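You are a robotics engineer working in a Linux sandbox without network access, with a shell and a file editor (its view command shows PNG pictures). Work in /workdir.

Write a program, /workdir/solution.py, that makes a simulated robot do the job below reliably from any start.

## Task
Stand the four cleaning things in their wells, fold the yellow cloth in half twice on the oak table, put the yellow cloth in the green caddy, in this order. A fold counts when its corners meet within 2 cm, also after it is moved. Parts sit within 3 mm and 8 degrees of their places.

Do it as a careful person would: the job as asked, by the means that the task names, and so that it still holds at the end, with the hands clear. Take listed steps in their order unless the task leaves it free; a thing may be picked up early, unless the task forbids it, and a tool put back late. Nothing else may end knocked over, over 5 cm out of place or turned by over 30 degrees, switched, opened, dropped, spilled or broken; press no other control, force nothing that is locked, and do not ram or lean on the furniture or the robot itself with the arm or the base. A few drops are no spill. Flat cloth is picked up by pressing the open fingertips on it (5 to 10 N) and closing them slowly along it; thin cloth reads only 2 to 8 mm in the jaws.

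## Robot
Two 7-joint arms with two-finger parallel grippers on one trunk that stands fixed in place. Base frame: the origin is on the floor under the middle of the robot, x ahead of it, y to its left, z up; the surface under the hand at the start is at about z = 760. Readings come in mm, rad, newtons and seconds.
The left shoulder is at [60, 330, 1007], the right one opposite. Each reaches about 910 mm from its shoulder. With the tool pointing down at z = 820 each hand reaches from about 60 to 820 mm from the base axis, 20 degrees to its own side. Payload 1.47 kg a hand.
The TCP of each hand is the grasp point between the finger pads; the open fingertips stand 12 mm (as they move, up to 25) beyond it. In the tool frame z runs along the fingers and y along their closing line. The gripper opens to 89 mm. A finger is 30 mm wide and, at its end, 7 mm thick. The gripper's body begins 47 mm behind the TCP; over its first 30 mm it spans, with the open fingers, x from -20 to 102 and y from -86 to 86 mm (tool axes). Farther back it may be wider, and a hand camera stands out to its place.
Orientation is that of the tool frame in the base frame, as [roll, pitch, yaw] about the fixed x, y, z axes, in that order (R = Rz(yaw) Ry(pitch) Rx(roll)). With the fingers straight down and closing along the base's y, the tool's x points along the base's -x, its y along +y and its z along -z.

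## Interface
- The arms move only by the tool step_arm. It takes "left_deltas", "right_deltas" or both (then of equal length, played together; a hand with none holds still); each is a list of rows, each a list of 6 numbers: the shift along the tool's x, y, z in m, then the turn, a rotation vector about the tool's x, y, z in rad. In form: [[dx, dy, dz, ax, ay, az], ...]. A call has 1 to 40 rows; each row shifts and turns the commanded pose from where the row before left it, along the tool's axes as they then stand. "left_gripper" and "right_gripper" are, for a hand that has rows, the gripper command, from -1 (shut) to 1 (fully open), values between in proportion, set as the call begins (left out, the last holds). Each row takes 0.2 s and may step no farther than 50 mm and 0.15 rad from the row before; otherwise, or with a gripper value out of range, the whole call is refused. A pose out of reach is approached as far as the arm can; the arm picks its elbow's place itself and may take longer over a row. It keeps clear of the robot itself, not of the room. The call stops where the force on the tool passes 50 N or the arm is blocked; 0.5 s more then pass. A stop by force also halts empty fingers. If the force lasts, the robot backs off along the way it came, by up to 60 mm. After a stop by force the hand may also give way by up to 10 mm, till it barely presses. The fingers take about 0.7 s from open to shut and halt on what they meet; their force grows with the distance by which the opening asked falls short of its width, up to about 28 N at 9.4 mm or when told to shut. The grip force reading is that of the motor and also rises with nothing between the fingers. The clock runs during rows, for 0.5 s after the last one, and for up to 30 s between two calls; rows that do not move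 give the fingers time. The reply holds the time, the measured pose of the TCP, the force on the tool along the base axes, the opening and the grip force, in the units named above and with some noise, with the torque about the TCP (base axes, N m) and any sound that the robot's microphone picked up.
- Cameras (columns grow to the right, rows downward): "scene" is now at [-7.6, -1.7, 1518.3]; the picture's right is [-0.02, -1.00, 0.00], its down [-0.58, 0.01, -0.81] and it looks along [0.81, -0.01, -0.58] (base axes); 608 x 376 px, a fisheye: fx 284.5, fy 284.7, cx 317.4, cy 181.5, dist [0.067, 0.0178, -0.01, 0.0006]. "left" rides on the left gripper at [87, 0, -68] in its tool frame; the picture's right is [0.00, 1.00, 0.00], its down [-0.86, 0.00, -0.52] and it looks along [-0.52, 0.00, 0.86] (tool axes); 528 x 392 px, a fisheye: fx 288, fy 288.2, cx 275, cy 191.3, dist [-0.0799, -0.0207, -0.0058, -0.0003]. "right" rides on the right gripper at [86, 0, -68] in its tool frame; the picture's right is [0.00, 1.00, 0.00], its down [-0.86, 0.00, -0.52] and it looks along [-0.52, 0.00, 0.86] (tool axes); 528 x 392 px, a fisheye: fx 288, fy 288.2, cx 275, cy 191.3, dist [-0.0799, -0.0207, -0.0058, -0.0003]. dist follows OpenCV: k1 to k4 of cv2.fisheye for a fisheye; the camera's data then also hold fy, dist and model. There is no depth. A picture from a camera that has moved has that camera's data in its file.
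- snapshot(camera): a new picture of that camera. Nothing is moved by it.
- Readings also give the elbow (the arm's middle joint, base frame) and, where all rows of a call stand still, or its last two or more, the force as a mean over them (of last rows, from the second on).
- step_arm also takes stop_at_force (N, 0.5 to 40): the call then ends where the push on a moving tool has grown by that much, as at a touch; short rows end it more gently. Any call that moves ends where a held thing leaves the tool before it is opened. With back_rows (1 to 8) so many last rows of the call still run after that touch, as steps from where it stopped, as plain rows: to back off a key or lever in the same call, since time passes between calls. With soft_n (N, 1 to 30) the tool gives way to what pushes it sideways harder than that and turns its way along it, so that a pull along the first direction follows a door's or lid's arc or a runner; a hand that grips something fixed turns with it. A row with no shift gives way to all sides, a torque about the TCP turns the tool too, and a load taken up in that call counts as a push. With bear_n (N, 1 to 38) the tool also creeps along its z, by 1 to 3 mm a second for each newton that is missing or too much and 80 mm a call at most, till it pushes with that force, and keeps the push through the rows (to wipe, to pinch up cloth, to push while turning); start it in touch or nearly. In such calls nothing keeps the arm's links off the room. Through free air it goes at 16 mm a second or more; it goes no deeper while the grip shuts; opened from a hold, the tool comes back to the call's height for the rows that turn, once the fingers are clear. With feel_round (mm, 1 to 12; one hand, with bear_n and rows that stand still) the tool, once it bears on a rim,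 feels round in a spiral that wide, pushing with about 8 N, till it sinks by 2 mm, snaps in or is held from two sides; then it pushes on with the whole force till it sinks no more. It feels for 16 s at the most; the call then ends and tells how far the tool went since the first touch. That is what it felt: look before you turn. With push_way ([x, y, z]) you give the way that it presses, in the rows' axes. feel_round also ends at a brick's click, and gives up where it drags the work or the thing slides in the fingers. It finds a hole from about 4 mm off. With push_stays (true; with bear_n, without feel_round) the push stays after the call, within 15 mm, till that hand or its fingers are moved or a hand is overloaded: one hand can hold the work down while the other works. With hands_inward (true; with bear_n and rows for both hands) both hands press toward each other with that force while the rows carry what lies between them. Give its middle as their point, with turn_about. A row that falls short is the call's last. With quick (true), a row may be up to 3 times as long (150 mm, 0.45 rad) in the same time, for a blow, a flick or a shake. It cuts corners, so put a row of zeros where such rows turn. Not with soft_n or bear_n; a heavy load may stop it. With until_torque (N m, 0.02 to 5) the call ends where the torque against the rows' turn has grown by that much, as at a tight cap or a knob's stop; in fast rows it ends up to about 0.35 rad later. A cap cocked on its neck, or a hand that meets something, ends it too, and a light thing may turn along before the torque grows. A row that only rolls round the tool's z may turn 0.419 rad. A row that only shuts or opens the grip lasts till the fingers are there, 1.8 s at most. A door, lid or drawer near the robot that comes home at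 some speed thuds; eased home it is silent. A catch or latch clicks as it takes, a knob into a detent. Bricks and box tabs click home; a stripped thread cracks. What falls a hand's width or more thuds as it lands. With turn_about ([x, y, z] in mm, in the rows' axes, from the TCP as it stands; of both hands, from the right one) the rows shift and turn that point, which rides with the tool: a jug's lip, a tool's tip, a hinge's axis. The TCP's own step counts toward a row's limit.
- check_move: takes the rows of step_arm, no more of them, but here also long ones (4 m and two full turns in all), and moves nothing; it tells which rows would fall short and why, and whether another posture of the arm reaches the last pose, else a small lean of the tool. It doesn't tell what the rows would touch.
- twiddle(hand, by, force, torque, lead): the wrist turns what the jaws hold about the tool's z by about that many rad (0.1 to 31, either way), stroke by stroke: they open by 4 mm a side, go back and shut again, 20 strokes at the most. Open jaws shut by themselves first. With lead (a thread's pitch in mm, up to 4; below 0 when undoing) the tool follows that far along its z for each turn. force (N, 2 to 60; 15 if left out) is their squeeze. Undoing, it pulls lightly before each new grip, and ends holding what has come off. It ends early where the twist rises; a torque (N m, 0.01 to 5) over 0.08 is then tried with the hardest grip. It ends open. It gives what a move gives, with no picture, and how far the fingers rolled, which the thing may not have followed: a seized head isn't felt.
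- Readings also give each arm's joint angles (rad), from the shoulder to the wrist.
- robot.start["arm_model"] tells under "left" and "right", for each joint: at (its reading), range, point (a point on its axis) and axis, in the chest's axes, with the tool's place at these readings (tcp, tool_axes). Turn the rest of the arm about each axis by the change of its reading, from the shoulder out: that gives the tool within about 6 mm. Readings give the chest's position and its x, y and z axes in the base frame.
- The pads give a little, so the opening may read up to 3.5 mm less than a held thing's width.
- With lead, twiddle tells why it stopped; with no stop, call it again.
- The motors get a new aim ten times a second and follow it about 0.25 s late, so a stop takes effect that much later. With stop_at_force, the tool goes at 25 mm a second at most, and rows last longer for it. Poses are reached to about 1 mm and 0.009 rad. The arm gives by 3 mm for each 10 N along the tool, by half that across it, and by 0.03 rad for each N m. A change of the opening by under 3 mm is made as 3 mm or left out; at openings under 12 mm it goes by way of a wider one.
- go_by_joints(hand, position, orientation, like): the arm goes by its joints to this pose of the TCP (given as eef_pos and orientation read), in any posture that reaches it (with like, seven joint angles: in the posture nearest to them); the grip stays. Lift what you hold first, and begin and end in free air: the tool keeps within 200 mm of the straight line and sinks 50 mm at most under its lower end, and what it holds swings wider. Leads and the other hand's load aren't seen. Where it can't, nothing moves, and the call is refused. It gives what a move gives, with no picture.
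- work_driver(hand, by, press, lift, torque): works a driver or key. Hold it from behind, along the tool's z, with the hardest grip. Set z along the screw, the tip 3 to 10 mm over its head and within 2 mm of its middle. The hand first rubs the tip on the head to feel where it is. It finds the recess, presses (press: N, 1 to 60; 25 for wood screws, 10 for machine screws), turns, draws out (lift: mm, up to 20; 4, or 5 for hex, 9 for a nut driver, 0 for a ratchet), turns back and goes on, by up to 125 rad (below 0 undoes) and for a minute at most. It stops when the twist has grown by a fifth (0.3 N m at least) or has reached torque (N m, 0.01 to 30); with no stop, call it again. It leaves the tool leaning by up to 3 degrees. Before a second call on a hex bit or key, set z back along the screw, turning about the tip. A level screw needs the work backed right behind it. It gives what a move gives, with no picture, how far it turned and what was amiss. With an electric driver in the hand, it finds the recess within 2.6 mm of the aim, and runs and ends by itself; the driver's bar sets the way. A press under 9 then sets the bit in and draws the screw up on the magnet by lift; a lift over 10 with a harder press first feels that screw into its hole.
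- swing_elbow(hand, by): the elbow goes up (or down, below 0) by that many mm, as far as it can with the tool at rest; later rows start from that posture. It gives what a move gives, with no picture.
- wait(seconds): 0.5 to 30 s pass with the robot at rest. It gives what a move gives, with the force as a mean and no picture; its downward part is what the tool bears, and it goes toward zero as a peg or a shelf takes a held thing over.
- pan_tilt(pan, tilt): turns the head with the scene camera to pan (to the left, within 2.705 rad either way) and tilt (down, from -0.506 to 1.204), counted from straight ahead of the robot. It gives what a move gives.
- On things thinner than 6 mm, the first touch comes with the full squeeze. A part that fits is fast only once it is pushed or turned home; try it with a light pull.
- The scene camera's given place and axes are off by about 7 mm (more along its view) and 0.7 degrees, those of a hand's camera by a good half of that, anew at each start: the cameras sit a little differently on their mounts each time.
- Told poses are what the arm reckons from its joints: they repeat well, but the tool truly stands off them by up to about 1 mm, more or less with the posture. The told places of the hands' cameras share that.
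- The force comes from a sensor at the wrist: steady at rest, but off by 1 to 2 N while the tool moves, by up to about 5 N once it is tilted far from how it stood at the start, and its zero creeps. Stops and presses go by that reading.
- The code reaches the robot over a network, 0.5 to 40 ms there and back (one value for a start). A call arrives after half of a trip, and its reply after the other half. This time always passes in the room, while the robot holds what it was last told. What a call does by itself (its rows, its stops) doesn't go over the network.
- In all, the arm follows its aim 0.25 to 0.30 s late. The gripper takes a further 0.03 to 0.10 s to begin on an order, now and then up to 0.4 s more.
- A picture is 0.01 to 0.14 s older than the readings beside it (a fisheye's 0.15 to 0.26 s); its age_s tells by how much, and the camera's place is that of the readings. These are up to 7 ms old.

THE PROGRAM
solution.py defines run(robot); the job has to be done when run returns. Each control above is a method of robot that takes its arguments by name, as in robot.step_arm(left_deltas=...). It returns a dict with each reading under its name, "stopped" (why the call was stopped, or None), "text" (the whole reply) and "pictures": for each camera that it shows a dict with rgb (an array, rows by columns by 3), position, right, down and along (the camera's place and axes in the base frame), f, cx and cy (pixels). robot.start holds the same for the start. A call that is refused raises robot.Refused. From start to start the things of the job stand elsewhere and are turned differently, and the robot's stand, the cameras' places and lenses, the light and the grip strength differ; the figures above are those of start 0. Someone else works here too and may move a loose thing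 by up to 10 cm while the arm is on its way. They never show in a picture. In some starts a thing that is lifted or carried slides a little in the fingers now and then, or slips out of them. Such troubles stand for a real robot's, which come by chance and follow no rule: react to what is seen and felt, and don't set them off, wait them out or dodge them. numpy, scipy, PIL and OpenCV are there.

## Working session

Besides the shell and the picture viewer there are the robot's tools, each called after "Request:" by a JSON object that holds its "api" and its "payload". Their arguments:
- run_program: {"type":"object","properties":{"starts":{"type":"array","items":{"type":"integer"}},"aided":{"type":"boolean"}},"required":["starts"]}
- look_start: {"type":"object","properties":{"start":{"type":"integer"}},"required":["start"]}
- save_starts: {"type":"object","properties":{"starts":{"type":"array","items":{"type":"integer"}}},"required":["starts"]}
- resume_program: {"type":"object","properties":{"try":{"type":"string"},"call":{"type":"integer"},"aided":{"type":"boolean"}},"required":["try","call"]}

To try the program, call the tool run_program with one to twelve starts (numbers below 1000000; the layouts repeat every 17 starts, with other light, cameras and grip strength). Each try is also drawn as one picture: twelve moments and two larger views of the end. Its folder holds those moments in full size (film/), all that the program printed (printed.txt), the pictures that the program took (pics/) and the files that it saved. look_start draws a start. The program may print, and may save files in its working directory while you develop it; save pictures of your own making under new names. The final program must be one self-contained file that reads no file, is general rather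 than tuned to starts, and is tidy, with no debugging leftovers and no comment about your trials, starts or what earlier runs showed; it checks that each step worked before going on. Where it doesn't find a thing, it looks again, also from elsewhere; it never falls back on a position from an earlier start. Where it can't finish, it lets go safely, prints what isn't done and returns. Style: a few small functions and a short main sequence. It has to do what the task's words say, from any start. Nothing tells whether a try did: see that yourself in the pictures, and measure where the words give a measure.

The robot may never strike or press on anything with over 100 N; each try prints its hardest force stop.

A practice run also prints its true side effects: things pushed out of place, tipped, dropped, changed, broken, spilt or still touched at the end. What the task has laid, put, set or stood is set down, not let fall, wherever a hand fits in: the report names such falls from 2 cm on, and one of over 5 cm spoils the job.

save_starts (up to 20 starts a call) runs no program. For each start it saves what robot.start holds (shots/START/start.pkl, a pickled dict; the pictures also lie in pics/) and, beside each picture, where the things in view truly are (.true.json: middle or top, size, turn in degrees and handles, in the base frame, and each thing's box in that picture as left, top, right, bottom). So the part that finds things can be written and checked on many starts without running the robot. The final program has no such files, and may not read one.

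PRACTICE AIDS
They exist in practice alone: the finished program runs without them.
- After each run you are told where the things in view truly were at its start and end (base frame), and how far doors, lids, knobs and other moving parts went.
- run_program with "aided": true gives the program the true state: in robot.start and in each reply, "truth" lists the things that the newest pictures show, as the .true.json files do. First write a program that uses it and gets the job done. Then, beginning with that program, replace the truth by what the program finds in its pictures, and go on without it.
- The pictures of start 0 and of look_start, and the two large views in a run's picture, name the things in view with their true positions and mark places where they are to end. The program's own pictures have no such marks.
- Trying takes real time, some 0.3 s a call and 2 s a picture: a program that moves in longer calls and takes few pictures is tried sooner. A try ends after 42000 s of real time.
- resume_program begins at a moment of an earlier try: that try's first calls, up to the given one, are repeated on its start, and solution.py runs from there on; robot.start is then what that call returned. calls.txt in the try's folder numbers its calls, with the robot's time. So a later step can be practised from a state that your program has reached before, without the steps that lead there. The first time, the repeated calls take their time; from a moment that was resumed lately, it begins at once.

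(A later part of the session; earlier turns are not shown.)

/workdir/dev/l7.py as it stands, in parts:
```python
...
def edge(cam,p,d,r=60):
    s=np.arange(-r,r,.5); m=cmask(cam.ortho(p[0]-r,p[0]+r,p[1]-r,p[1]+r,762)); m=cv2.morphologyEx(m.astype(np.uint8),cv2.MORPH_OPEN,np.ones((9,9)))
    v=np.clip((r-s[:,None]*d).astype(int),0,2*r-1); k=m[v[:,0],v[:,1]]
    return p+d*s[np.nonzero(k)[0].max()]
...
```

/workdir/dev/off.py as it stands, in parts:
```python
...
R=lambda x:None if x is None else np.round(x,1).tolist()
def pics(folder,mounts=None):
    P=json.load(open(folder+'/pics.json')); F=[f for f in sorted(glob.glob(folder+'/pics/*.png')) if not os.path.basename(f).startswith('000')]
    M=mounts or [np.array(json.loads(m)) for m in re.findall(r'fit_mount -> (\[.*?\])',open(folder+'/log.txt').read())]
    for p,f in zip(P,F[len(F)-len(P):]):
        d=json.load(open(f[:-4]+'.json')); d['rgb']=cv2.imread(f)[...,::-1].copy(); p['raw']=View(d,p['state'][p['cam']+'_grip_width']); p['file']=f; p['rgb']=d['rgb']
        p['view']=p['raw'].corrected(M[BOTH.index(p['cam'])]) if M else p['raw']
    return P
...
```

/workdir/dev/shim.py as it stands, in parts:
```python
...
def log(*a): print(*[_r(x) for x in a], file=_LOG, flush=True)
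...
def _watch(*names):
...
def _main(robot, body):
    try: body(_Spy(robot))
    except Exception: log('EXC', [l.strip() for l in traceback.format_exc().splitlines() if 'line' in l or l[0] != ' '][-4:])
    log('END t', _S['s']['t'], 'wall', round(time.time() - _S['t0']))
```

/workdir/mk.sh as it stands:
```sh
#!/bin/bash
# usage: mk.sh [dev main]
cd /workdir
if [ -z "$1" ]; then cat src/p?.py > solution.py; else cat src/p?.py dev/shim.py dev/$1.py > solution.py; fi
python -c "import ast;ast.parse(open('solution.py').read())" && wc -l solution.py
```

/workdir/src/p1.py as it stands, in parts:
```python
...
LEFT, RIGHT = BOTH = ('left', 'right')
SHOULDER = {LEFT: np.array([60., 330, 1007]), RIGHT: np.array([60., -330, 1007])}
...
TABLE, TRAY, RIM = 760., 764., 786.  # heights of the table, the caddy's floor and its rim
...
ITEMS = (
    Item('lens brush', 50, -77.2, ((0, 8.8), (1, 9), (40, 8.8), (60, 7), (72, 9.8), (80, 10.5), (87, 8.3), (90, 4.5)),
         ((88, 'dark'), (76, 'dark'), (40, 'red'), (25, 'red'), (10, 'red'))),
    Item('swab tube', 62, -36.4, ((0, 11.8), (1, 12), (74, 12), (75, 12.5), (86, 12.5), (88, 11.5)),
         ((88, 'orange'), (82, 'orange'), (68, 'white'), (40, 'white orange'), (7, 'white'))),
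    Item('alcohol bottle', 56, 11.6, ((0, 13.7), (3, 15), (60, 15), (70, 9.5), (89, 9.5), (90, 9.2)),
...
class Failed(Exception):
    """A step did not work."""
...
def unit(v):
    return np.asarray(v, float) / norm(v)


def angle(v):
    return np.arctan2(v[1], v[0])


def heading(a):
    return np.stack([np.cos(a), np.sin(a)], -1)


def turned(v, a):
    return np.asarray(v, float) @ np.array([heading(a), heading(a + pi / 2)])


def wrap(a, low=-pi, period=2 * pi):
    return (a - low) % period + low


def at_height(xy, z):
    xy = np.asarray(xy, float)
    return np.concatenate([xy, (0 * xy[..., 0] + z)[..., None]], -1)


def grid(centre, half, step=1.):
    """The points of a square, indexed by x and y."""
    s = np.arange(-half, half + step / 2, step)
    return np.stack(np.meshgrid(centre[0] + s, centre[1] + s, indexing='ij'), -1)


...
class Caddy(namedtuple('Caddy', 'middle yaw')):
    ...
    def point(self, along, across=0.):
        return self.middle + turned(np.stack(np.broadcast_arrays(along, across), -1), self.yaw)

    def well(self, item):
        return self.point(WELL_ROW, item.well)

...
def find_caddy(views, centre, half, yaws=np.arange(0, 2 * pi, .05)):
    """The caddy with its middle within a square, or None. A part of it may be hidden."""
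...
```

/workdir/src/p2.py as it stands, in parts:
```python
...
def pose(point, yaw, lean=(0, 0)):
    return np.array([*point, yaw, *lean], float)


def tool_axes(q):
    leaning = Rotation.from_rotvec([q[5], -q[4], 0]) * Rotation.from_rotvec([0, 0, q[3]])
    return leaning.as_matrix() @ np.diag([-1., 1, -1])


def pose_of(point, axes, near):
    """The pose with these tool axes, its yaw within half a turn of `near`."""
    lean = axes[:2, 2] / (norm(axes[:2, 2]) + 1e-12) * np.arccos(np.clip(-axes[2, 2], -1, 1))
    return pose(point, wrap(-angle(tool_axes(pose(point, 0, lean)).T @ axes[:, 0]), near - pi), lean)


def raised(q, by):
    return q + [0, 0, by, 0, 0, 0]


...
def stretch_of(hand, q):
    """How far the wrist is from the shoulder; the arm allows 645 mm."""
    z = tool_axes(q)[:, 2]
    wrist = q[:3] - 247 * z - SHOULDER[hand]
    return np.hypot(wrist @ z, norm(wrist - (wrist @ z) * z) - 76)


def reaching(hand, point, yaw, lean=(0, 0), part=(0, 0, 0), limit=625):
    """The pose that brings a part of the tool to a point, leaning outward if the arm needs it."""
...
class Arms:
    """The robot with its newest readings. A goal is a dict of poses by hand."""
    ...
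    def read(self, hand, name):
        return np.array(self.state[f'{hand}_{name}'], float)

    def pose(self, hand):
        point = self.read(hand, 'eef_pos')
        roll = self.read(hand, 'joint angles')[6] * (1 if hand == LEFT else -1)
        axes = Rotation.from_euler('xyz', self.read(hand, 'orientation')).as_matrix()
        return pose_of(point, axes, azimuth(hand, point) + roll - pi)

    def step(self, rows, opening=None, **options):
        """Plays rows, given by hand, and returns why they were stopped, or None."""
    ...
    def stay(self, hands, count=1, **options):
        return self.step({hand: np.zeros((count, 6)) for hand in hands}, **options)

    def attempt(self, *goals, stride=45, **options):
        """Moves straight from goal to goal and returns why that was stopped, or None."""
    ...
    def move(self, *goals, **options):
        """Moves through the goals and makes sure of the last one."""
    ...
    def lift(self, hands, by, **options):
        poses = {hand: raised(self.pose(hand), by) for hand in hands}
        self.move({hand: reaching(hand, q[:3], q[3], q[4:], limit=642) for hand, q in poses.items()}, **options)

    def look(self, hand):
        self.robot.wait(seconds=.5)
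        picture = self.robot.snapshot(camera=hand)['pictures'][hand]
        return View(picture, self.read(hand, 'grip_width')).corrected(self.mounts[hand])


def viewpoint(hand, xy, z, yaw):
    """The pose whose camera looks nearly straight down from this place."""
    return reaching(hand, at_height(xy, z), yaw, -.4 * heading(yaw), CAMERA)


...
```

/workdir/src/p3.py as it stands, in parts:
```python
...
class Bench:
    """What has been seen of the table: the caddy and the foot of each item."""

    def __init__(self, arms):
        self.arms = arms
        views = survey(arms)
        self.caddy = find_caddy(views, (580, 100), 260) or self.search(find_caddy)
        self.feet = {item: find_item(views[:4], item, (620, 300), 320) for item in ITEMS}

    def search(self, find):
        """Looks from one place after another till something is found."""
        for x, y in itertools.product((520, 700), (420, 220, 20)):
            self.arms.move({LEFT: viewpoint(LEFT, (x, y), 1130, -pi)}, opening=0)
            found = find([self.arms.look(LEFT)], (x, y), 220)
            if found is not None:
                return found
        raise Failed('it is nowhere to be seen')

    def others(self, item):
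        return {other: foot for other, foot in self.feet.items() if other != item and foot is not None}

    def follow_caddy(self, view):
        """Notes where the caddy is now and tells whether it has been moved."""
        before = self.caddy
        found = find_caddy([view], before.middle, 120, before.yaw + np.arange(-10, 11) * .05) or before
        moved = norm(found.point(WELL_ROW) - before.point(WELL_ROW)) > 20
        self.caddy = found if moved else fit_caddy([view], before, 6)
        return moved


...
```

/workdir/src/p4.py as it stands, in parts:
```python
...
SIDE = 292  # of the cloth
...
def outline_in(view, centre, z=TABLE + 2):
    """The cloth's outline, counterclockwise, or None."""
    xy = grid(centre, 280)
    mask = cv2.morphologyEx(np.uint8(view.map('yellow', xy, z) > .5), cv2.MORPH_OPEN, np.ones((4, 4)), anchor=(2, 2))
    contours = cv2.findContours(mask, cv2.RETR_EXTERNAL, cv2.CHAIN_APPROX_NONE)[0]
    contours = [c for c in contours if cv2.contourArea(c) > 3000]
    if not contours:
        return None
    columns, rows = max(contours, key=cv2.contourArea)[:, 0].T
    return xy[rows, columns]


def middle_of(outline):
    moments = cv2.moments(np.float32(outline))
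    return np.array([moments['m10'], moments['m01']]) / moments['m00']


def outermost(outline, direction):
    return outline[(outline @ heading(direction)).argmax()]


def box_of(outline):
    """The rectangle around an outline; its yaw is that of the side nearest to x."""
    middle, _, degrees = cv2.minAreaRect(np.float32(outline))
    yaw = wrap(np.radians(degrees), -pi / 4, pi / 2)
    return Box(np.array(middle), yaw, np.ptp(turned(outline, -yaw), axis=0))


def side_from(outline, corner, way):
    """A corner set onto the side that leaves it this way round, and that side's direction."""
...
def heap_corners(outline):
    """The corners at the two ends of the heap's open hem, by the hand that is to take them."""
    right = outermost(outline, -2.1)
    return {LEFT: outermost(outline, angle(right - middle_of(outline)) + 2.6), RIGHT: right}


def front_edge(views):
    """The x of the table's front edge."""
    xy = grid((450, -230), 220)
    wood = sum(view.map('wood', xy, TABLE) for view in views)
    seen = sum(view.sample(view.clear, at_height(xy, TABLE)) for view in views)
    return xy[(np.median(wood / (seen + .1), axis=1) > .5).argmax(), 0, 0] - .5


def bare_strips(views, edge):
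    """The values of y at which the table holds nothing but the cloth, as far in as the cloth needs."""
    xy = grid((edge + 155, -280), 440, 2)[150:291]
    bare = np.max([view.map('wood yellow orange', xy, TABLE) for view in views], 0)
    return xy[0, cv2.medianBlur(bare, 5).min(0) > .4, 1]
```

View /workdir/v/a.png

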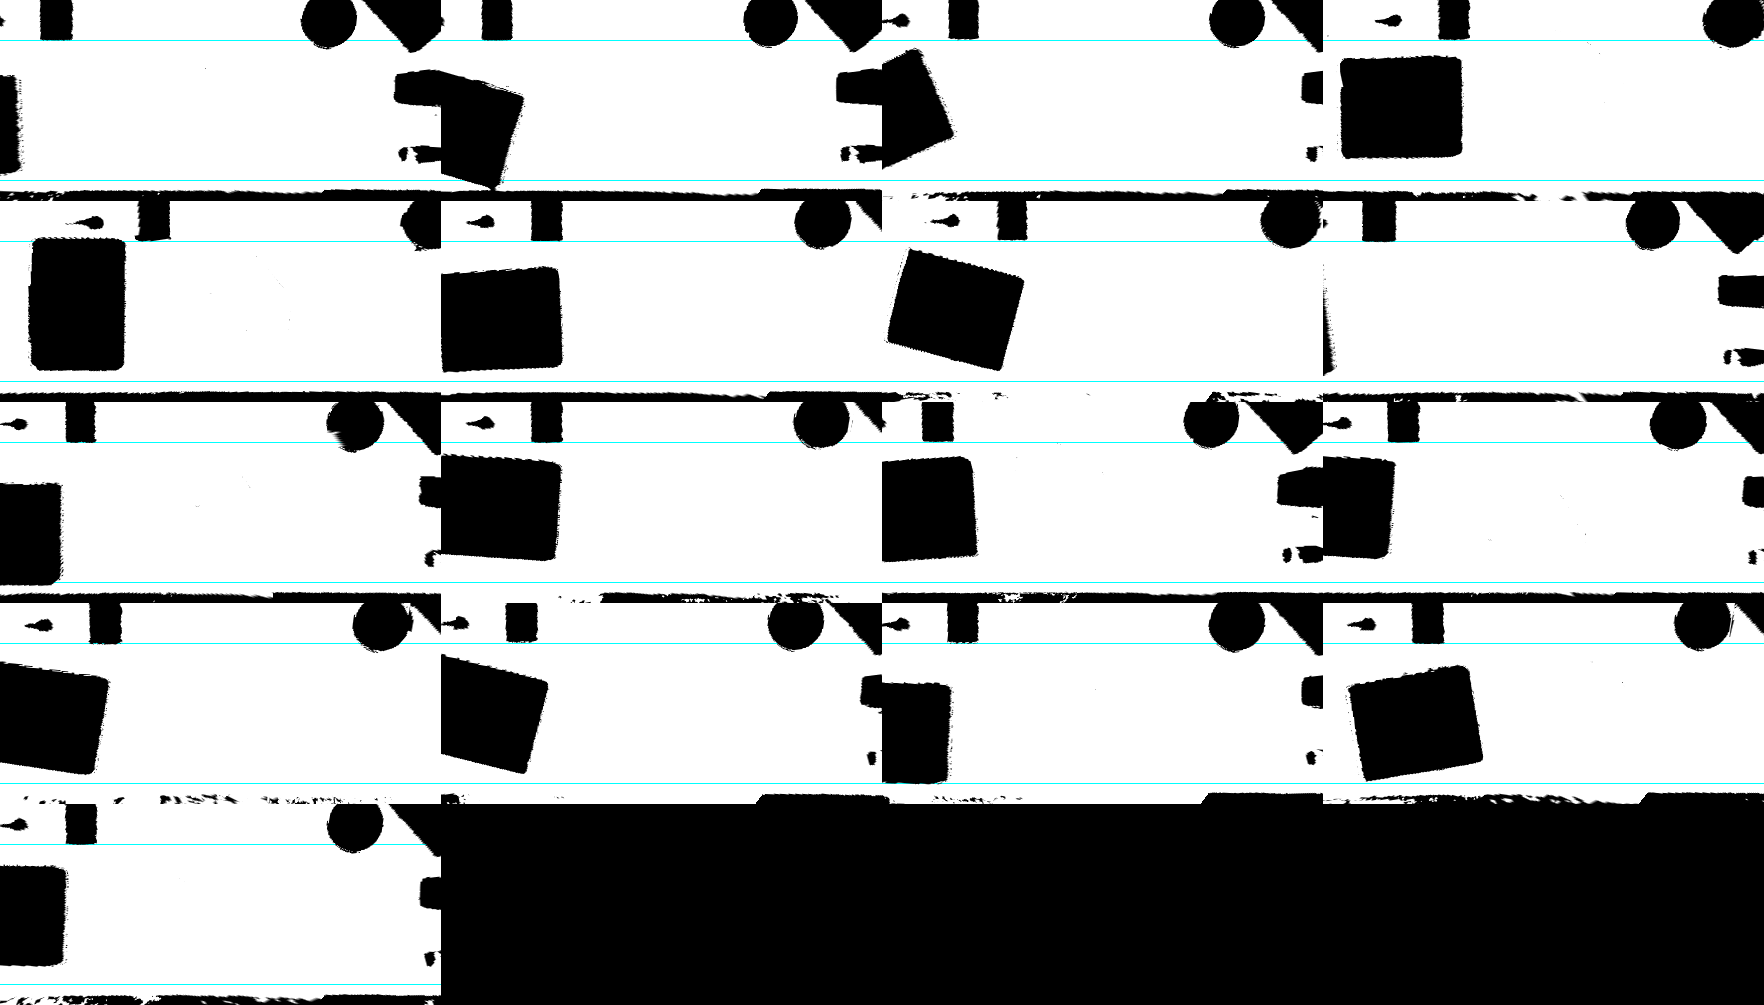

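```bash
cd /workdir; python - <<'E'
s=open('src/p4.py').read()
s=s.replace("np.ones((4, 4)), anchor=(2, 2))","np.ones((5, 5)))").replace("xy = grid((edge + 155, -280), 440, 2)[150:291]","xy = grid((edge + 150, -280), 440, 2)[152:290]")
open('src/p4.py','w').write(s)
s=open('src/p3.py').read()
s=s.replace('''    """What has been seen of the table: the caddy and the foot of each item."""''','''    """What has been seen of the table: its front edge, its bare part, the caddy, the items' feet and the cloth."""''')
s=s.replace('''        self.caddy = find_caddy(views, (580, 100), 260)''','''        self.edge = front_edge(views)
        self.bare = bare_strips(views, self.edge)
        self.cloth = (self.edge + 160, -250)
        self.caddy = find_caddy(views, (580, 100), 260)''')
open('src/p3.py','w').write(s)
E
cat > src/p5.py <<'E'


# ---------------------------------------------------------------- handling the cloth

TIP = 24.5          # the shut fingertips, beyond the TCP
ACROSS = -1.5 * pi  # the yaw that closes along x with the camera on the right
FORWARD = np.array([1., 0])


def tips_at(hand, xy, height, yaw, lean=(0, 0), limit=620):
    """The pose with the shut fingertips at this height over the table."""
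    return reaching(hand, at_height(xy, TABLE + height), yaw, lean, (0, 0, TIP), limit)


def tips_of(q):
    return q[:3] + TIP * tool_axes(q)[:, 2]


def setback(opening):
    """How far open fingertips stand behind shut ones."""
    return np.interp(opening, [35, 44, 67, 89], [0, .9, 4.9, 12])


def cloth_lane(bench):
    """The y of the middle of the bare lane, as near to both arms as can be, in which the cloth is worked."""
    rim = bench.caddy.point(*np.meshgrid([-126, 126], [-96, 96]))[..., 1].min()
    left = min(-60, rim - 22, *(bench.caddy.well(item)[1] - 100 for item in ITEMS))
    for y in np.arange(left - SIDE / 2, -450, -4):
        if np.sum(abs(bench.bare - y) < SIDE / 2 + 16) >= SIDE / 2 + 15:
            return y
    raise Failed('there is no room to spread the cloth')


def park_left(bench):
    bench.arms.move({LEFT: reaching(LEFT, (bench.edge + 20, bench.lane + 330, 980), ACROSS)})


def overlook(bench):
    """Looks down on the cloth with the right hand and returns its outline."""
    for aside in ((0, 0), (0, 0), (0, 0), (0, -200), (150, 0), (-100, 100)):
        centre = np.add(bench.cloth, aside)
        bench.arms.move({RIGHT: viewpoint(RIGHT, centre - [35, 0], 1150, -pi)}, opening=0)
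        outline = outline_in(bench.arms.look(RIGHT), centre)
        if outline is not None:
            bench.cloth = middle_of(outline)
            if norm((bench.cloth - centre) * [1, .3]) < 35:
                return outline
    raise Failed('the cloth is not to be seen')


def slide(arms, start, yaw, way, opening=76, force=4):
    """Presses the right hand's open fingers on the cloth and slides it along a way of places and turns."""
    down = tips_at(RIGHT, start, 7 - setback(opening), yaw, limit=640)
    arms.move({RIGHT: tips_at(RIGHT, start, 70, yaw)}, {RIGHT: down}, opening=opening)
    arms.stay([RIGHT], 5, bear_n=force)
    q = arms.pose(RIGHT)
    arms.attempt(*({RIGHT: q + [*(xy - start), 0, turn, 0, 0]} for xy, turn in way), stride=20, bear_n=force)
    arms.lift([RIGHT], 70)


def pinch_place(hand, xy, yaw, opening):
    """The pose with both open fingertips on the table, leaning about the closing line if the arm needs it."""
    outward = heading(yaw) * np.sign(heading(yaw) @ (xy - SHOULDER[hand][:2]))
    for lean in np.arange(0, .6, .02):
        q = tips_at(hand, xy + min(8, 80 * lean) * outward, 15 * np.sin(lean) - setback(opening), yaw, lean * outward, 999)
        if stretch_of(hand, raised(q, 20)) < 640:
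            break
    return q


def press_level(arms, hands, force):
    """Presses the open fingers down and tips each hand till both of its fingers bear alike."""
    def twist(hand):
        return tool_axes(arms.pose(hand))[:, 0] @ arms.read(hand, 'torque')
    free = {hand: twist(hand) for hand in hands}
    arms.stay(hands, 5, bear_n=force)
    for _ in range(3):
        uneven = {hand: twist(hand) - free[hand] for hand in hands}
        if all(abs(uneven[hand]) < .07 and arms.read(hand, 'contact_force')[2] > force / 2 for hand in hands):
            break
        arms.step({hand: [[0, 0, 0, .07 * uneven[hand], 0, 0], [0] * 6, [0] * 6] for hand in hands}, bear_n=force)


def pinch(arms, places, opening):
    """Pinches up a ridge of cloth at each hand's place and tells whether all hands hold one."""
    hands = list(places)
    arms.move({hand: reaching(hand, q[:3] + [0, 0, 60], q[3], q[4:], limit=642) for hand, q in places.items()},
              {hand: raised(q, 7) for hand, q in places.items()}, opening=opening)
    press_level(arms, hands, 8)
    arms.stay(hands, 2, bear_n=8, opening=0)
    arms.attempt({hand: raised(arms.pose(hand), 12) for hand in hands})
    return all(arms.read(hand, 'grip_width') > 1.5 for hand in hands)


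def unpinch(arms, hands, opening, onward=0):
    """Opens the fingers while they press on the cloth, which draws its ridge flat."""
    arms.stay(hands, 4, bear_n=7)
    for part in (.5, 1):
        row = {hand: [*tool_axes(arms.pose(hand))[0] * onward / 4000, 0, 0, 0] for hand in hands}
        arms.step({hand: [row[hand]] * 2 for hand in hands}, opening=part * opening, bear_n=7)
    arms.lift(hands, 50, stride=25)


def draw_taut(arms, holding_at, span):
    """Parts the hands, which hold the cloth between them, till it pulls. Returns a span just short of that."""
    def tension():
        return (arms.read(RIGHT, 'contact_force') - arms.read(LEFT, 'contact_force'))[1] / 2
    slack = tension()
    for span in np.arange(span + 7, SIDE + 20, 7):
        arms.move(holding_at(span))
        if tension() > slack + .6:
            return span - 5.5
    raise Failed('the cloth has slipped from a hand')


def fetch_heap(bench):
    """Slides the heap till the left hand can reach its corner. Returns the corners."""
    for _ in range(4):
        outline = overlook(bench)
        corners = heap_corners(outline)
        shift = np.minimum([bench.edge + 180, bench.lane + 110] - corners[LEFT], [0, 200])
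        if norm(corners[LEFT] - [30, 0] - SHOULDER[LEFT][:2]) < 725 or norm(shift) < 45:
            break
        corner, along = side_from(outline, corners[LEFT], 1)
        start = corner + 70 * along + 52 * turned(along, pi / 2)
        slide(bench.arms, start, wrap(angle(along), -1.5 * pi), [(start + shift, 0)], 60, 6)
    return outline, corners


def take_corner(arms, hand, outline, corner):
    """Pinches the side of the cloth next to a corner."""
    way, straight = (1, ACROSS) if hand == LEFT else (-1, -pi / 2)

    def place(inward, opening):
        yaw = straight + wrap(angle(along) - pi)
        return pinch_place(hand, corner + inward * along + 5 * turned(along, way * pi / 2), yaw, opening)
    corner, along = side_from(outline, corner, way)
    for inward, opening in ((29, 42), (44, 50), (58, 50), (36, 56)):
        q = place(inward, opening)
        arms.move({hand: reaching(hand, q[:3] + [0, 0, 110], q[3], q[4:], limit=642)}, opening=opening)
        outline = outline_in(arms.look(hand), corner)
        if outline is None or norm(outline - corner, axis=1).min() > 30:
            raise Failed('the corner is gone')
        near = outline[norm(outline - corner, axis=1) < 36]
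        corner, along = side_from(outline, outermost(near, angle(along) - way * .75 * pi), way)
        if pinch(arms, {hand: place(inward, opening)}, opening):
            return
        unpinch(arms, [hand], opening + 6)
    raise Failed('a corner cannot be pinched')


def spread(bench):
    """Takes the heap up by two corners and draws it flat onto the table over the front edge."""
    arms = bench.arms

    def holding_at(x, span, height):
        lean = .15 * (height > 20)
        return {LEFT: tips_at(LEFT, (bench.edge + x, bench.lane + span / 2), height, ACROSS, (0, -lean)),
                RIGHT: tips_at(RIGHT, (bench.edge + x, bench.lane - span / 2), height, -pi / 2, (0, lean))}
    outline, corners = fetch_heap(bench)
    arms.move({RIGHT: pose((*corners[RIGHT] - [0, 140], 920), -pi)})
    take_corner(arms, LEFT, outline, corners[LEFT])
    q = arms.pose(LEFT)
    arms.move({LEFT: tips_at(LEFT, tips_of(q)[:2], 25, q[3], -.5 * heading(q[3]))})
    take_corner(arms, RIGHT, outline, corners[RIGHT])
    arms.lift(BOTH, 90, stride=30)
    arms.move(holding_at(60, 245, 285), stride=30)
    span = draw_taut(arms, lambda span: holding_at(60, span, 285), 245)
    far = 230 if bench.lane > -300 else 218
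    arms.move(*(holding_at(x, span, height) for x, height in ((-50, 285), (-50, 90), (60, 35), (far - 8, 22))), stride=35)
    arms.move(holding_at(far, span, 7), stride=12)
    unpinch(arms, BOTH, 52, 15)
    bench.cloth = (bench.edge + far - 105, bench.lane)
    park_left(bench)


def fold_once(bench):
    """Lifts the flat cloth by the middles of its sides, so that it hangs double, and lays it down."""
    arms = bench.arms

    def holding_at(x, span, height):
        return {hand: tips_at(hand, (bench.edge + x, bench.lane + side * span / 2), height, ACROSS)
                for hand, side in zip(BOTH, (1, -1))}
    outline = overlook(bench)
    corners = outermost(outline, .75 * pi), outermost(outline, -.75 * pi)
    leftward = unit(corners[0] - corners[1])
    onward, places = turned(leftward, -pi / 2), {}
    for hand, corner, side in zip(BOTH, corners, (1, -1)):
        middle = outermost(outline[abs((outline - corner) @ onward - SIDE / 2 + 1) < 1], angle(side * leftward))
        places[hand] = pinch_place(hand, middle - 9 * side * leftward, ACROSS + angle(onward), 72)
    if not pinch(arms, places, 72):
        raise Failed('the middle cannot be pinched')
    arms.move(holding_at(170, 252, 160), stride=25)
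    span = draw_taut(arms, lambda span: holding_at(170, span, 160), 252)
    arms.move(holding_at(195, span, 128), stride=15)
    arms.move(*(holding_at(x, span, height) for x, height in ((145, 105), (90, 55), (45, 8))), stride=20)
    arms.stay(BOTH, opening=25)
    arms.lift(BOTH, 70, stride=25)
    bench.cloth = (bench.edge + 100, bench.lane)
    park_left(bench)


def bring_to_edge(bench, overhang):
    """Gives the folded cloth a quarter turn and slides it till its near end overhangs the table.

    Returns its outline and its near left corner.
    """
    box = box_of(overlook(bench))
    length, turn = box.size[1] - 8, pi / 2 - box.yaw
    clear = np.array([bench.edge + length / 2 + 8, min(box.middle[1], bench.lane + SIDE / 2 - .56 * length - 5)])
    bench.cloth = np.array([bench.edge + length / 2 - overhang + 3, bench.lane + 65])
    slide(bench.arms, box.middle, box.yaw - pi,
          [((box.middle + 2 * clear) / 3, .2 * turn), (clear, .45 * turn), (clear, turn), (bench.cloth, turn)])
    for _ in range(4):
        outline = overlook(bench)
        box, corner = box_of(outline), outermost(outline, .75 * pi)
        excess = bench.edge - overhang - outline[abs(outline[:, 1] - corner[1] + 28) < 20, 0].min()
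        if abs(excess) < 3 and abs(box.yaw) < .05:
            return outline, corner
        slide(bench.arms, box.middle, box.yaw - pi / 2, [(box.middle + [excess, 0], -box.yaw)])
    raise Failed('the cloth cannot be brought to the edge')


def pitched(tips, pitch, swing):
    """The left hand with its closing line in the x-z plane, pitched down from level and swung aside."""
    level = tool_axes(pose((0, 0, 0), ACROSS + swing, pi / 2 * heading(swing)))
    axes = Rotation.from_rotvec([0, pitch, 0]).as_matrix() @ level
    return {LEFT: pose_of(np.add(tips, [0, 0, TABLE]) - TIP * axes[:, 2], axes, ACROSS)}


def scoop(bench, y):
    """Grips the overhanging end of the cloth by its faces. Returns the fingertips' x and the hand's swing."""
    arms, swing = bench.arms, np.clip((y + 140) / 400, -.35, 0)
    x = bench.edge + 4.5 + 15 * swing
    arms.move({RIGHT: pose((bench.edge + 130, y - 330, 1000), -pi)})
    arms.move({LEFT: reaching(LEFT, (bench.edge - 20, y + 60, 960), ACROSS)}, opening=50)
    arms.move(*(pitched((x - back, y, height), pitch, swing)
                for back, height, pitch in ((50, 120, .45), (50, -2.5, .35), (0, -2.5, .35))), stride=30)
    arms.move(pitched((x, y, 21.5), .35, swing), stride=12)
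    arms.stay([LEFT], opening=0)
    return x, swing


def fold_again(bench):
    """Carries the near end of the folded strip over onto its far end."""
    arms = bench.arms
    outline, corner = bring_to_edge(bench, 25)
    y = corner[1] - 40
    x, swing = scoop(bench, y)
    depth = x - corner[0] + 2

    def stretch(back):
        return stretch_of(LEFT, pitched((corner[0] + SIDE - back - 30 - depth, y, 20), 1.5, swing)[LEFT])
    back = next((back for back in range(0, 70, 5) if stretch(back) < 625), 70)
    way = [(-back / 2, 35, .55), (-back - 15, 55, .7)] if back else []
    way += [(-back - 20 * (back > 0), 85, 1), (10 - back, 120, 1.3), (60 - back, 125, 1.5)]
    arms.move(*(pitched((x + on, y, height), pitch, swing) for on, height, pitch in way), stride=20)
    far = outermost(outline_in(arms.look(LEFT), (x + 120, y)), .25 * pi)
    goal = far - [depth + 5, 40]
    arms.move(*(pitched((goal[0] - short, goal[1], height), 1.5, swing)
                for short, height in ((55, 100), (15, 55), (0, 20))), stride=15)
    arms.stay([LEFT], opening=36)
    arms.move(pitched((goal[0] + 8, goal[1], 65), 1.4, swing), stride=12)
    bench.cloth = far - SIDE / 4
    park_left(bench)


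def look_at_caddy(bench):
    bench.arms.move({LEFT: viewpoint(LEFT, bench.caddy.point(20), 1120, ACROSS)}, opening=0)
    view = bench.arms.look(LEFT)
    bench.follow_caddy(view)
    return view


def put_in_caddy(bench):
    """Takes the folded cloth by its open side and lays it into the caddy's tray."""
    arms = bench.arms
    look_at_caddy(bench)
    park_left(bench)
    outline, corner = bring_to_edge(bench, 25)
    y = corner[1] - 55
    x, swing = scoop(bench, y)
    arms.move(*(pitched((x + on, y, height), pitch, swing)
                for on, height, pitch in ((5, 60, .7), (35, 130, 1.2), (55, 200, 1.4))), stride=25)

    def laying(on, height, lean=0):
        tray = bench.caddy.point(29)
        way = max((heading(bench.caddy.yaw + k * pi / 2) for k in (-1, 0, 1)), key=(SHOULDER[LEFT][:2] - tray).dot)
        yaw = ACROSS + angle(-way)
        yaw += pi * (heading(yaw) @ heading(bench.caddy.yaw) > .5)
        return {LEFT: tips_at(LEFT, tray + on * way + 17 * heading(yaw), TRAY - TABLE + height, yaw, -lean * way, 640)}
    arms.move({LEFT: tips_at(LEFT, (x + 55, y + 40), 270, ACROSS)}, laying(-40, 270), stride=30)
    bench.follow_caddy(arms.look(LEFT))
    arms.move(laying(-80, 270), laying(-85, 150), stride=25)
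    arms.move(laying(-35, 112, .1), laying(20, 55, .3), laying(50, 10, .45), stride=18)
    arms.stay([LEFT], opening=22)
    arms.move(laying(62, 28, .5), laying(66, 90, .4), laying(50, 150, .3), stride=15)
E
cat > dev/m2.py <<'E'
_CLOTH=('overlook','fetch_heap','take_corner','pinch','spread','fold_once','bring_to_edge','scoop','fold_again','put_in_caddy','draw_taut','slide')
_watch('fit_mount','fetch_heap','pinch','spread','fold_once','bring_to_edge','scoop','fold_again','put_in_caddy','draw_taut','slide','side_from','box_of','cloth_lane')
_r0=_r
def _r(x):
    if isinstance(x,np.ndarray) and x.size>12: return '.'
    return _r0(x)
_tr=_truth
def _truth(n,a):
    t=_tr(n,a) if n in _CLOTH and n!='put_in_caddy' else _tr('overlook',a) if n=='put_in_caddy' else []
    return t+(['w',_S['s']['left_grip_width'],_S['s']['right_grip_width']] if n in('pinch','scoop','draw_taut') else [])
def _body(robot):
    arms=Arms(robot); bench=Bench(arms); bench.lane=cloth_lane(bench); log('edge',bench.edge)
    park_left(bench); spread(bench); fold_once(bench); fold_again(bench); put_in_caddy(bench); look_at_caddy(bench); log('FINAL',*_tr('overlook',[]),_tr('caddy',[]))
def run(robot): _main(robot,_body)
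E
./mk.sh m2; python - <<'E'
exec(open('/workdir/dev/off.py').read())
P=pics('runs/029_start44'); c=P[7]['truth']['yellow cloth']; O=outline_in(P[4]['view'],c['centre']); print(np.sum(O[:,0]*np.roll(O[:,1],-1)-O[:,1]*np.roll(O[:,0],-1))/2)
h=heap_corners(O); print(h, side_from(O,h[LEFT],1), side_from(O,h[RIGHT],-1), box_of(O), middle_of(O))
for t,p,s in (((440,-200,0),.35,-.2),((500,-200,20),1.5,-.2)): print(R(pitched(t,p,s)[LEFT]*[1,1,1,10,10,10]))
E
```

```text
980 solution.py
20511.5
{'left': array([ 663., -108.]), 'right': array([ 555., -259.])} (array([ 662.24418635, -103.72344459]), array([-0.9847391 , -0.17403709])) (array([ 559.93730278, -248.23336753]), array([-0.90898178,  0.41683584])) Box(middle=array([ 588.24291992, -183.63800049]), yaw=np.float64(0.08768665116308216), size=array([178.91435325, 145.37338582])) [ 591.95128749 -181.80371986]
[417.4, -195.1, 768.2, -48.5, 12.0, -2.6]
[498.3, -195.1, 804.0, -47.2, 0.7, -2.0]
```

```bash
cd /workdir; sed -i 's|bench.edge + length / 2 + 8, min|bench.edge + length / 2 - 3, min|' src/p5.py; ./mk.sh m2
```

```text
980 solution.py
```

Request:
{"api": "run_program", "payload": {"starts": [34,36,38,45,46], "aided": true}}

```text
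start 34: the program ran to its end; ended at 247 s after 150 calls; force stops 0; side effects: none; picture: runs/030_start34/film.png
truly, at the start (base frame, mm): green caddy middle [556.0, 246.0, 773.0], turned -87.0 degrees; screen spray middle [718.0, 230.0, 818.0], turned 180.0 degrees; alcohol bottle middle [601.0, 478.0, 805.0], turned -126.0 degrees; swab tube middle [761.0, 455.0, 804.0], turned 131.0 degrees; lens brush middle [615.0, 419.0, 805.0], turned -114.0 degrees; yellow cloth middle [586.0, -190.0, 775.0], its own corners [[614.0, -122.0, 767.0], [551.0, -170.0, 761.0], [543.0, -313.0, 761.0], [700.0, -167.0, 762.0]], 27% lying open; green caddy top [557.0, 217.0, 764.0], turned -87.0 degrees
truly, at the end (base frame, mm): green caddy middle [556.0, 246.0, 773.0], turned -87.0 degrees; screen spray middle [718.0, 230.0, 818.0], turned 180.0 degrees; alcohol bottle middle [601.0, 478.0, 805.0], turned -126.0 degrees; swab tube middle [761.0, 455.0, 804.0], turned 131.0 degrees; lens brush middle [615.0, 419.0, 805.0], turned -114.0 degrees; yellow cloth middle [473.0, -157.0, 765.0], its own corners [[417.0, -84.0, 769.0], [420.0, -88.0, 757.0], [412.0, -81.0, 751.0], [415.0, -80.0, 760.0]], 25% lying open; green caddy top [557.0, 217.0, 764.0], turned -87.0 degrees; fan tester switch middle [755.0, 58.0, 788.0], turned to -9.0 degrees (shut -9.0, open 9.0); fan tester middle [791.0, 50.0, 776.0], turned -90.0 degrees; mains connector middle [765.0, 173.0, 767.0], turned 0.0 degrees; fan tester battery middle [832.0, 50.0, 771.0], turned -90.0 degrees; base cover middle [891.0, -269.0, 800.0], turned -94.0 degrees; power brick middle [891.0, -275.0, 780.0], turned -94.0 degrees; cross screwdriver middle [953.0, -161.0, 773.0], turned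 -29.0 degrees; current dial middle [877.0, 123.0, 825.0], turned to -0.0 degrees (shut 0.0, open 240.0)
truly, parts that move: fan tester switch turns from -9 (shut) to 9 (open) degrees: -9 at the start, -9 to -9 on the way, -9 at the end; current dial turns from 0 (shut) to 240 (open) degrees: -0 at the start, -0 to -0 on the way, -0 at the end; load switch turns from -9 (shut) to 9 (open) degrees: -9 at the start, -9 to -9 on the way, -9 at the end; quiet fan rotor turns from 0 (shut) to 360 (open) degrees: 0 at the start, 0 to 0 on the way, 0 at the end

start 36: the program ran to its end; ended at 255 s after 149 calls; force stops 0; side effects: none; picture: runs/030_start36/film.png
truly, at the start (base frame, mm): green caddy middle [591.0, 18.0, 773.0], turned -105.0 degrees; screen spray middle [544.0, 333.0, 818.0], turned 149.0 degrees; alcohol bottle middle [539.0, 224.0, 805.0], turned -149.0 degrees; swab tube middle [726.0, 286.0, 804.0], turned 84.0 degrees; lens brush middle [788.0, 270.0, 805.0], turned -53.0 degrees; yellow cloth middle [547.0, -363.0, 775.0], its own corners [[544.0, -278.0, 767.0], [511.0, -359.0, 761.0], [529.0, -490.0, 761.0], [638.0, -295.0, 761.0]], 29% lying open; green caddy top [584.0, -10.0, 764.0], turned -105.0 degrees
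truly, at the end (base frame, mm): green caddy middle [591.0, 18.0, 773.0], turned -105.0 degrees; screen spray middle [544.0, 333.0, 818.0], turned 149.0 degrees; alcohol bottle middle [539.0, 224.0, 805.0], turned -149.0 degrees; swab tube middle [726.0, 286.0, 804.0], turned 84.0 degrees; lens brush middle [788.0, 270.0, 805.0], turned -53.0 degrees; yellow cloth middle [583.0, -6.0, 772.0], its own corners [[531.0, 67.0, 772.0], [526.0, 66.0, 765.0], [519.0, 69.0, 767.0], [526.0, 72.0, 768.0]], 25% lying open; oak table top [970.0, -470.0, 760.0], turned -90.0 degrees; green caddy top [584.0, -10.0, 764.0], turned -105.0 degrees; mains connector middle [765.0, 23.0, 767.0], turned 0.0 degrees; cover screw middle [615.0, -788.0, 799.0], turned -94.0 degrees; parts dish middle [765.0, -640.0, 770.0], turned -90.0 degrees; fan tester switch middle [755.0, -92.0, 788.0], turned to -9.0 degrees (shut -9.0, open 9.0); cover screw middle [655.0, -791.0, 799.0], turned -94.0 degrees; fan tester middle [790.0, -100.0, 776.0], turned -90.0 degrees; load switch middle [879.0, 31.0, 818.0], turned to -9.0 degrees (shut -9.0, open 9.0); current dial middle [877.0, -27.0, 825.0], turned to -0.0 degrees (shut 0.0, open 240.0)
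truly, parts that move: fan tester switch turns from -9 (shut) to 9 (open) degrees: -9 at the start, -9 to -9 on the way, -9 at the end; load switch turns from -9 (shut) to 9 (open) degrees: -9 at the start, -9 to -9 on the way, -9 at the end; current dial turns from 0 (shut) to 240 (open) degrees: -0 at the start, -0 to -0 on the way, -0 at the end; quiet fan rotor turns from 0 (shut) to 360 (open) degrees: 0 at the start, 0 to 0 on the way, 0 at the end

start 38: the program ran to its end; ended at 284 s after 168 calls; force stops 0; side effects: none; picture: runs/030_start38/film.png
truly, at the start (base frame, mm): green caddy middle [454.0, 161.0, 773.0], turned -90.0 degrees; screen spray middle [701.0, 235.0, 818.0], turned 43.0 degrees; alcohol bottle middle [397.0, 371.0, 805.0], turned -63.0 degrees; swab tube middle [456.0, 377.0, 804.0], turned -136.0 degrees; lens brush middle [696.0, 388.0, 805.0], turned -99.0 degrees; yellow cloth middle [473.0, -270.0, 777.0], its own corners [[504.0, -208.0, 761.0], [432.0, -256.0, 761.0], [405.0, -385.0, 761.0], [579.0, -250.0, 761.0]], 27% lying open; green caddy top [454.0, 132.0, 764.0], turned -90.0 degrees; fan tester switch middle [655.0, 8.0, 788.0], turned to -9.0 degrees (shut -9.0, open 9.0); fan tester middle [690.0, 0.0, 776.0], turned -90.0 degrees; fan tester battery middle [732.0, 0.0, 771.0], turned -90.0 degrees; mains connector middle [665.0, 123.0, 767.0], turned 0.0 degrees; current dial middle [777.0, 73.0, 825.0], turned to -0.0 degrees (shut 0.0, open 240.0); load switch middle [779.0, 131.0, 818.0], turned to -9.0 degrees (shut -9.0, open 9.0); cross screwdriver middle [853.0, -211.0, 773.0], turned -29.0 degrees; load tester middle [814.0, 100.0, 789.0], turned -90.0 degrees; base cover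 middle [791.0, -319.0, 800.0], turned -94.0 degrees
truly, at the end (base frame, mm): green caddy middle [454.0, 161.0, 773.0], turned -90.0 degrees; screen spray middle [701.0, 235.0, 818.0], turned 43.0 degrees; alcohol bottle middle [397.0, 371.0, 805.0], turned -63.0 degrees; swab tube middle [456.0, 377.0, 804.0], turned -136.0 degrees; lens brush middle [696.0, 388.0, 805.0], turned -99.0 degrees; yellow cloth middle [449.0, 125.0, 773.0], its own corners [[390.0, 191.0, 773.0], [382.0, 194.0, 765.0], [381.0, 201.0, 766.0], [389.0, 193.0, 771.0]], 24% lying open; oak table top [870.0, -370.0, 760.0], turned -90.0 degrees; green caddy top [454.0, 132.0, 764.0], turned -90.0 degrees; cover screw middle [515.0, -688.0, 799.0], turned -94.0 degrees; parts dish middle [665.0, -540.0, 770.0], turned -90.0 degrees; cover screw middle [555.0, -691.0, 799.0], turned -94.0 degrees; mains connector middle [665.0, 123.0, 767.0], turned 0.0 degrees; fan tester switch middle [655.0, 8.0, 788.0], turned to -9.0 degrees (shut -9.0, open 9.0); brick cover middle [530.0, -765.0, 797.0], turned -94.0 degrees; fan tester middle [690.0, 0.0, 776.0], turned -90.0 degrees; load switch middle [779.0, 131.0, 818.0], turned to -9.0 degrees (shut -9.0, open 9.0)
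truly, parts that move: fan tester switch turns from -9 (shut) to 9 (open) degrees: -9 at the start, -9 to -9 on the way, -9 at the end; current dial turns from 0 (shut) to 240 (open) degrees: -0 at the start, -0 to -0 on the way, -0 at the end; load switch turns from -9 (shut) to 9 (open) degrees: -9 at the start, -9 to -9 on the way, -9 at the end; blower rotor turns from 0 (shut) to 360 (open) degrees: 0 at the start, 0 to 0 on the way, 0 at the end; quiet fan rotor turns from 0 (shut) to 360 (open) degrees: 0 at the start, 0 to 0 on the way, 0 at the end

start 45: the program ran to its end; ended at 229 s after 127 calls; force stops 0; side effects: none; picture: runs/030_start45/film.png
truly, at the start (base frame, mm): green caddy middle [575.0, 162.0, 773.0], turned 114.0 degrees; screen spray middle [506.0, 408.0, 818.0], turned -118.0 degrees; alcohol bottle middle [600.0, 359.0, 805.0], turned -151.0 degrees; swab tube middle [781.0, 446.0, 804.0], turned 82.0 degrees; lens brush middle [683.0, 392.0, 805.0], turned -90.0 degrees; yellow cloth middle [594.0, -161.0, 776.0], its own corners [[600.0, -95.0, 771.0], [562.0, -157.0, 761.0], [595.0, -280.0, 761.0], [678.0, -93.0, 761.0]], 25% lying open; green caddy top [563.0, 189.0, 764.0], turned 114.0 degrees
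truly, at the end (base frame, mm): green caddy middle [575.0, 162.0, 773.0], turned 114.0 degrees; screen spray middle [506.0, 408.0, 818.0], turned -118.0 degrees; alcohol bottle middle [600.0, 359.0, 805.0], turned -151.0 degrees; swab tube middle [781.0, 446.0, 804.0], turned 82.0 degrees; lens brush middle [683.0, 392.0, 805.0], turned -90.0 degrees; yellow cloth middle [558.0, 193.0, 772.0], its own corners [[546.0, 99.0, 765.0], [522.0, 118.0, 775.0], [528.0, 102.0, 778.0], [530.0, 95.0, 765.0]], 25% lying open; green caddy top [563.0, 189.0, 764.0], turned 114.0 degrees; cover screw middle [615.0, -688.0, 799.0], turned -94.0 degrees; parts dish middle [765.0, -540.0, 770.0], turned -90.0 degrees; cover screw middle [655.0, -691.0, 799.0], turned -94.0 degrees; mains connector middle [765.0, 124.0, 767.0], turned 0.0 degrees; fan tester switch middle [755.0, 8.0, 788.0], turned to -9.0 degrees (shut -9.0, open 9.0); brick cover middle [630.0, -765.0, 797.0], turned -94.0 degrees; load switch middle [879.0, 131.0, 818.0], turned to -9.0 degrees (shut -9.0, open 9.0); grey power brick middle [630.0, -765.0, 777.0], turned -94.0 degrees; cross screwdriver middle [505.0, -780.0, 775.0], turned -88.0 degrees
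truly, parts that move: load switch turns from -9 (shut) to 9 (open) degrees: -9 at the start, -9 to -9 on the way, -9 at the end; fan tester switch turns from -9 (shut) to 9 (open) degrees: -9 at the start, -9 to -9 on the way, -9 at the end; current dial turns from 0 (shut) to 240 (open) degrees: -0 at the start, -0 to -0 on the way, -0 at the end

start 46: the program ran to its end; ended at 74 s after 42 calls; force stops 0; side effects: none; picture: runs/030_start46/film.png
truly, at the start (base frame, mm): green caddy middle [568.0, -21.0, 773.0], turned -81.0 degrees; screen spray middle [751.0, 321.0, 818.0], turned 107.0 degrees; alcohol bottle middle [545.0, 352.0, 805.0], turned 34.0 degrees; swab tube middle [536.0, 206.0, 804.0], turned 127.0 degrees; lens brush middle [669.0, 215.0, 805.0], turned -100.0 degrees; yellow cloth middle [608.0, -329.0, 776.0], its own corners [[602.0, -260.0, 770.0], [571.0, -327.0, 761.0], [609.0, -451.0, 764.0], [700.0, -263.0, 761.0]], 27% lying open; green caddy top [573.0, -50.0, 764.0], turned -81.0 degrees; fan tester switch middle [755.0, -42.0, 788.0], turned to -9.0 degrees (shut -9.0, open 9.0)
truly, at the end (base frame, mm): green caddy middle [568.0, -21.0, 773.0], turned -81.0 degrees; screen spray middle [751.0, 321.0, 818.0], turned 107.0 degrees; alcohol bottle middle [545.0, 352.0, 805.0], turned 34.0 degrees; swab tube middle [536.0, 206.0, 804.0], turned 127.0 degrees; lens brush middle [669.0, 215.0, 805.0], turned -100.0 degrees; yellow cloth middle [526.0, -283.0, 771.0], its own corners [[513.0, -213.0, 763.0], [489.0, -284.0, 761.0], [536.0, -410.0, 764.0], [621.0, -216.0, 761.0]], 28% lying open; green caddy top [573.0, -50.0, 764.0], turned -81.0 degrees; cover screw middle [615.0, -738.0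, 799.0], turned -94.0 degrees; cover screw middle [655.0, -741.0, 799.0], turned -94.0 degrees; parts dish middle [765.0, -590.0, 770.0], turned -90.0 degrees; fan tester switch middle [755.0, -42.0, 788.0], turned to -9.0 degrees (shut -9.0, open 9.0); brick cover middle [630.0, -815.0, 797.0], turned -94.0 degrees; fan tester middle [790.0, -50.0, 776.0], turned -90.0 degrees; cross screwdriver middle [505.0, -830.0, 775.0], turned -88.0 degrees; grey power brick middle [630.0, -815.0, 777.0], turned -94.0 degrees; mains connector middle [765.0, 74.0, 767.0], turned 0.0 degrees
truly, parts that move: fan tester switch turns from -9 (shut) to 9 (open) degrees: -9 at the start, -9 to -9 on the way, -9 at the end; load switch turns from -9 (shut) to 9 (open) degrees: -9 at the start, -9 to -9 on the way, -9 at the end; current dial turns from 0 (shut) to 240 (open) degrees: -0 at the start, -0 to -0 on the way, -0 at the end; blower rotor turns from 0 (shut) to 360 (open) degrees: 0 at the start, 0 to 0 on the way, 0 at the end
```

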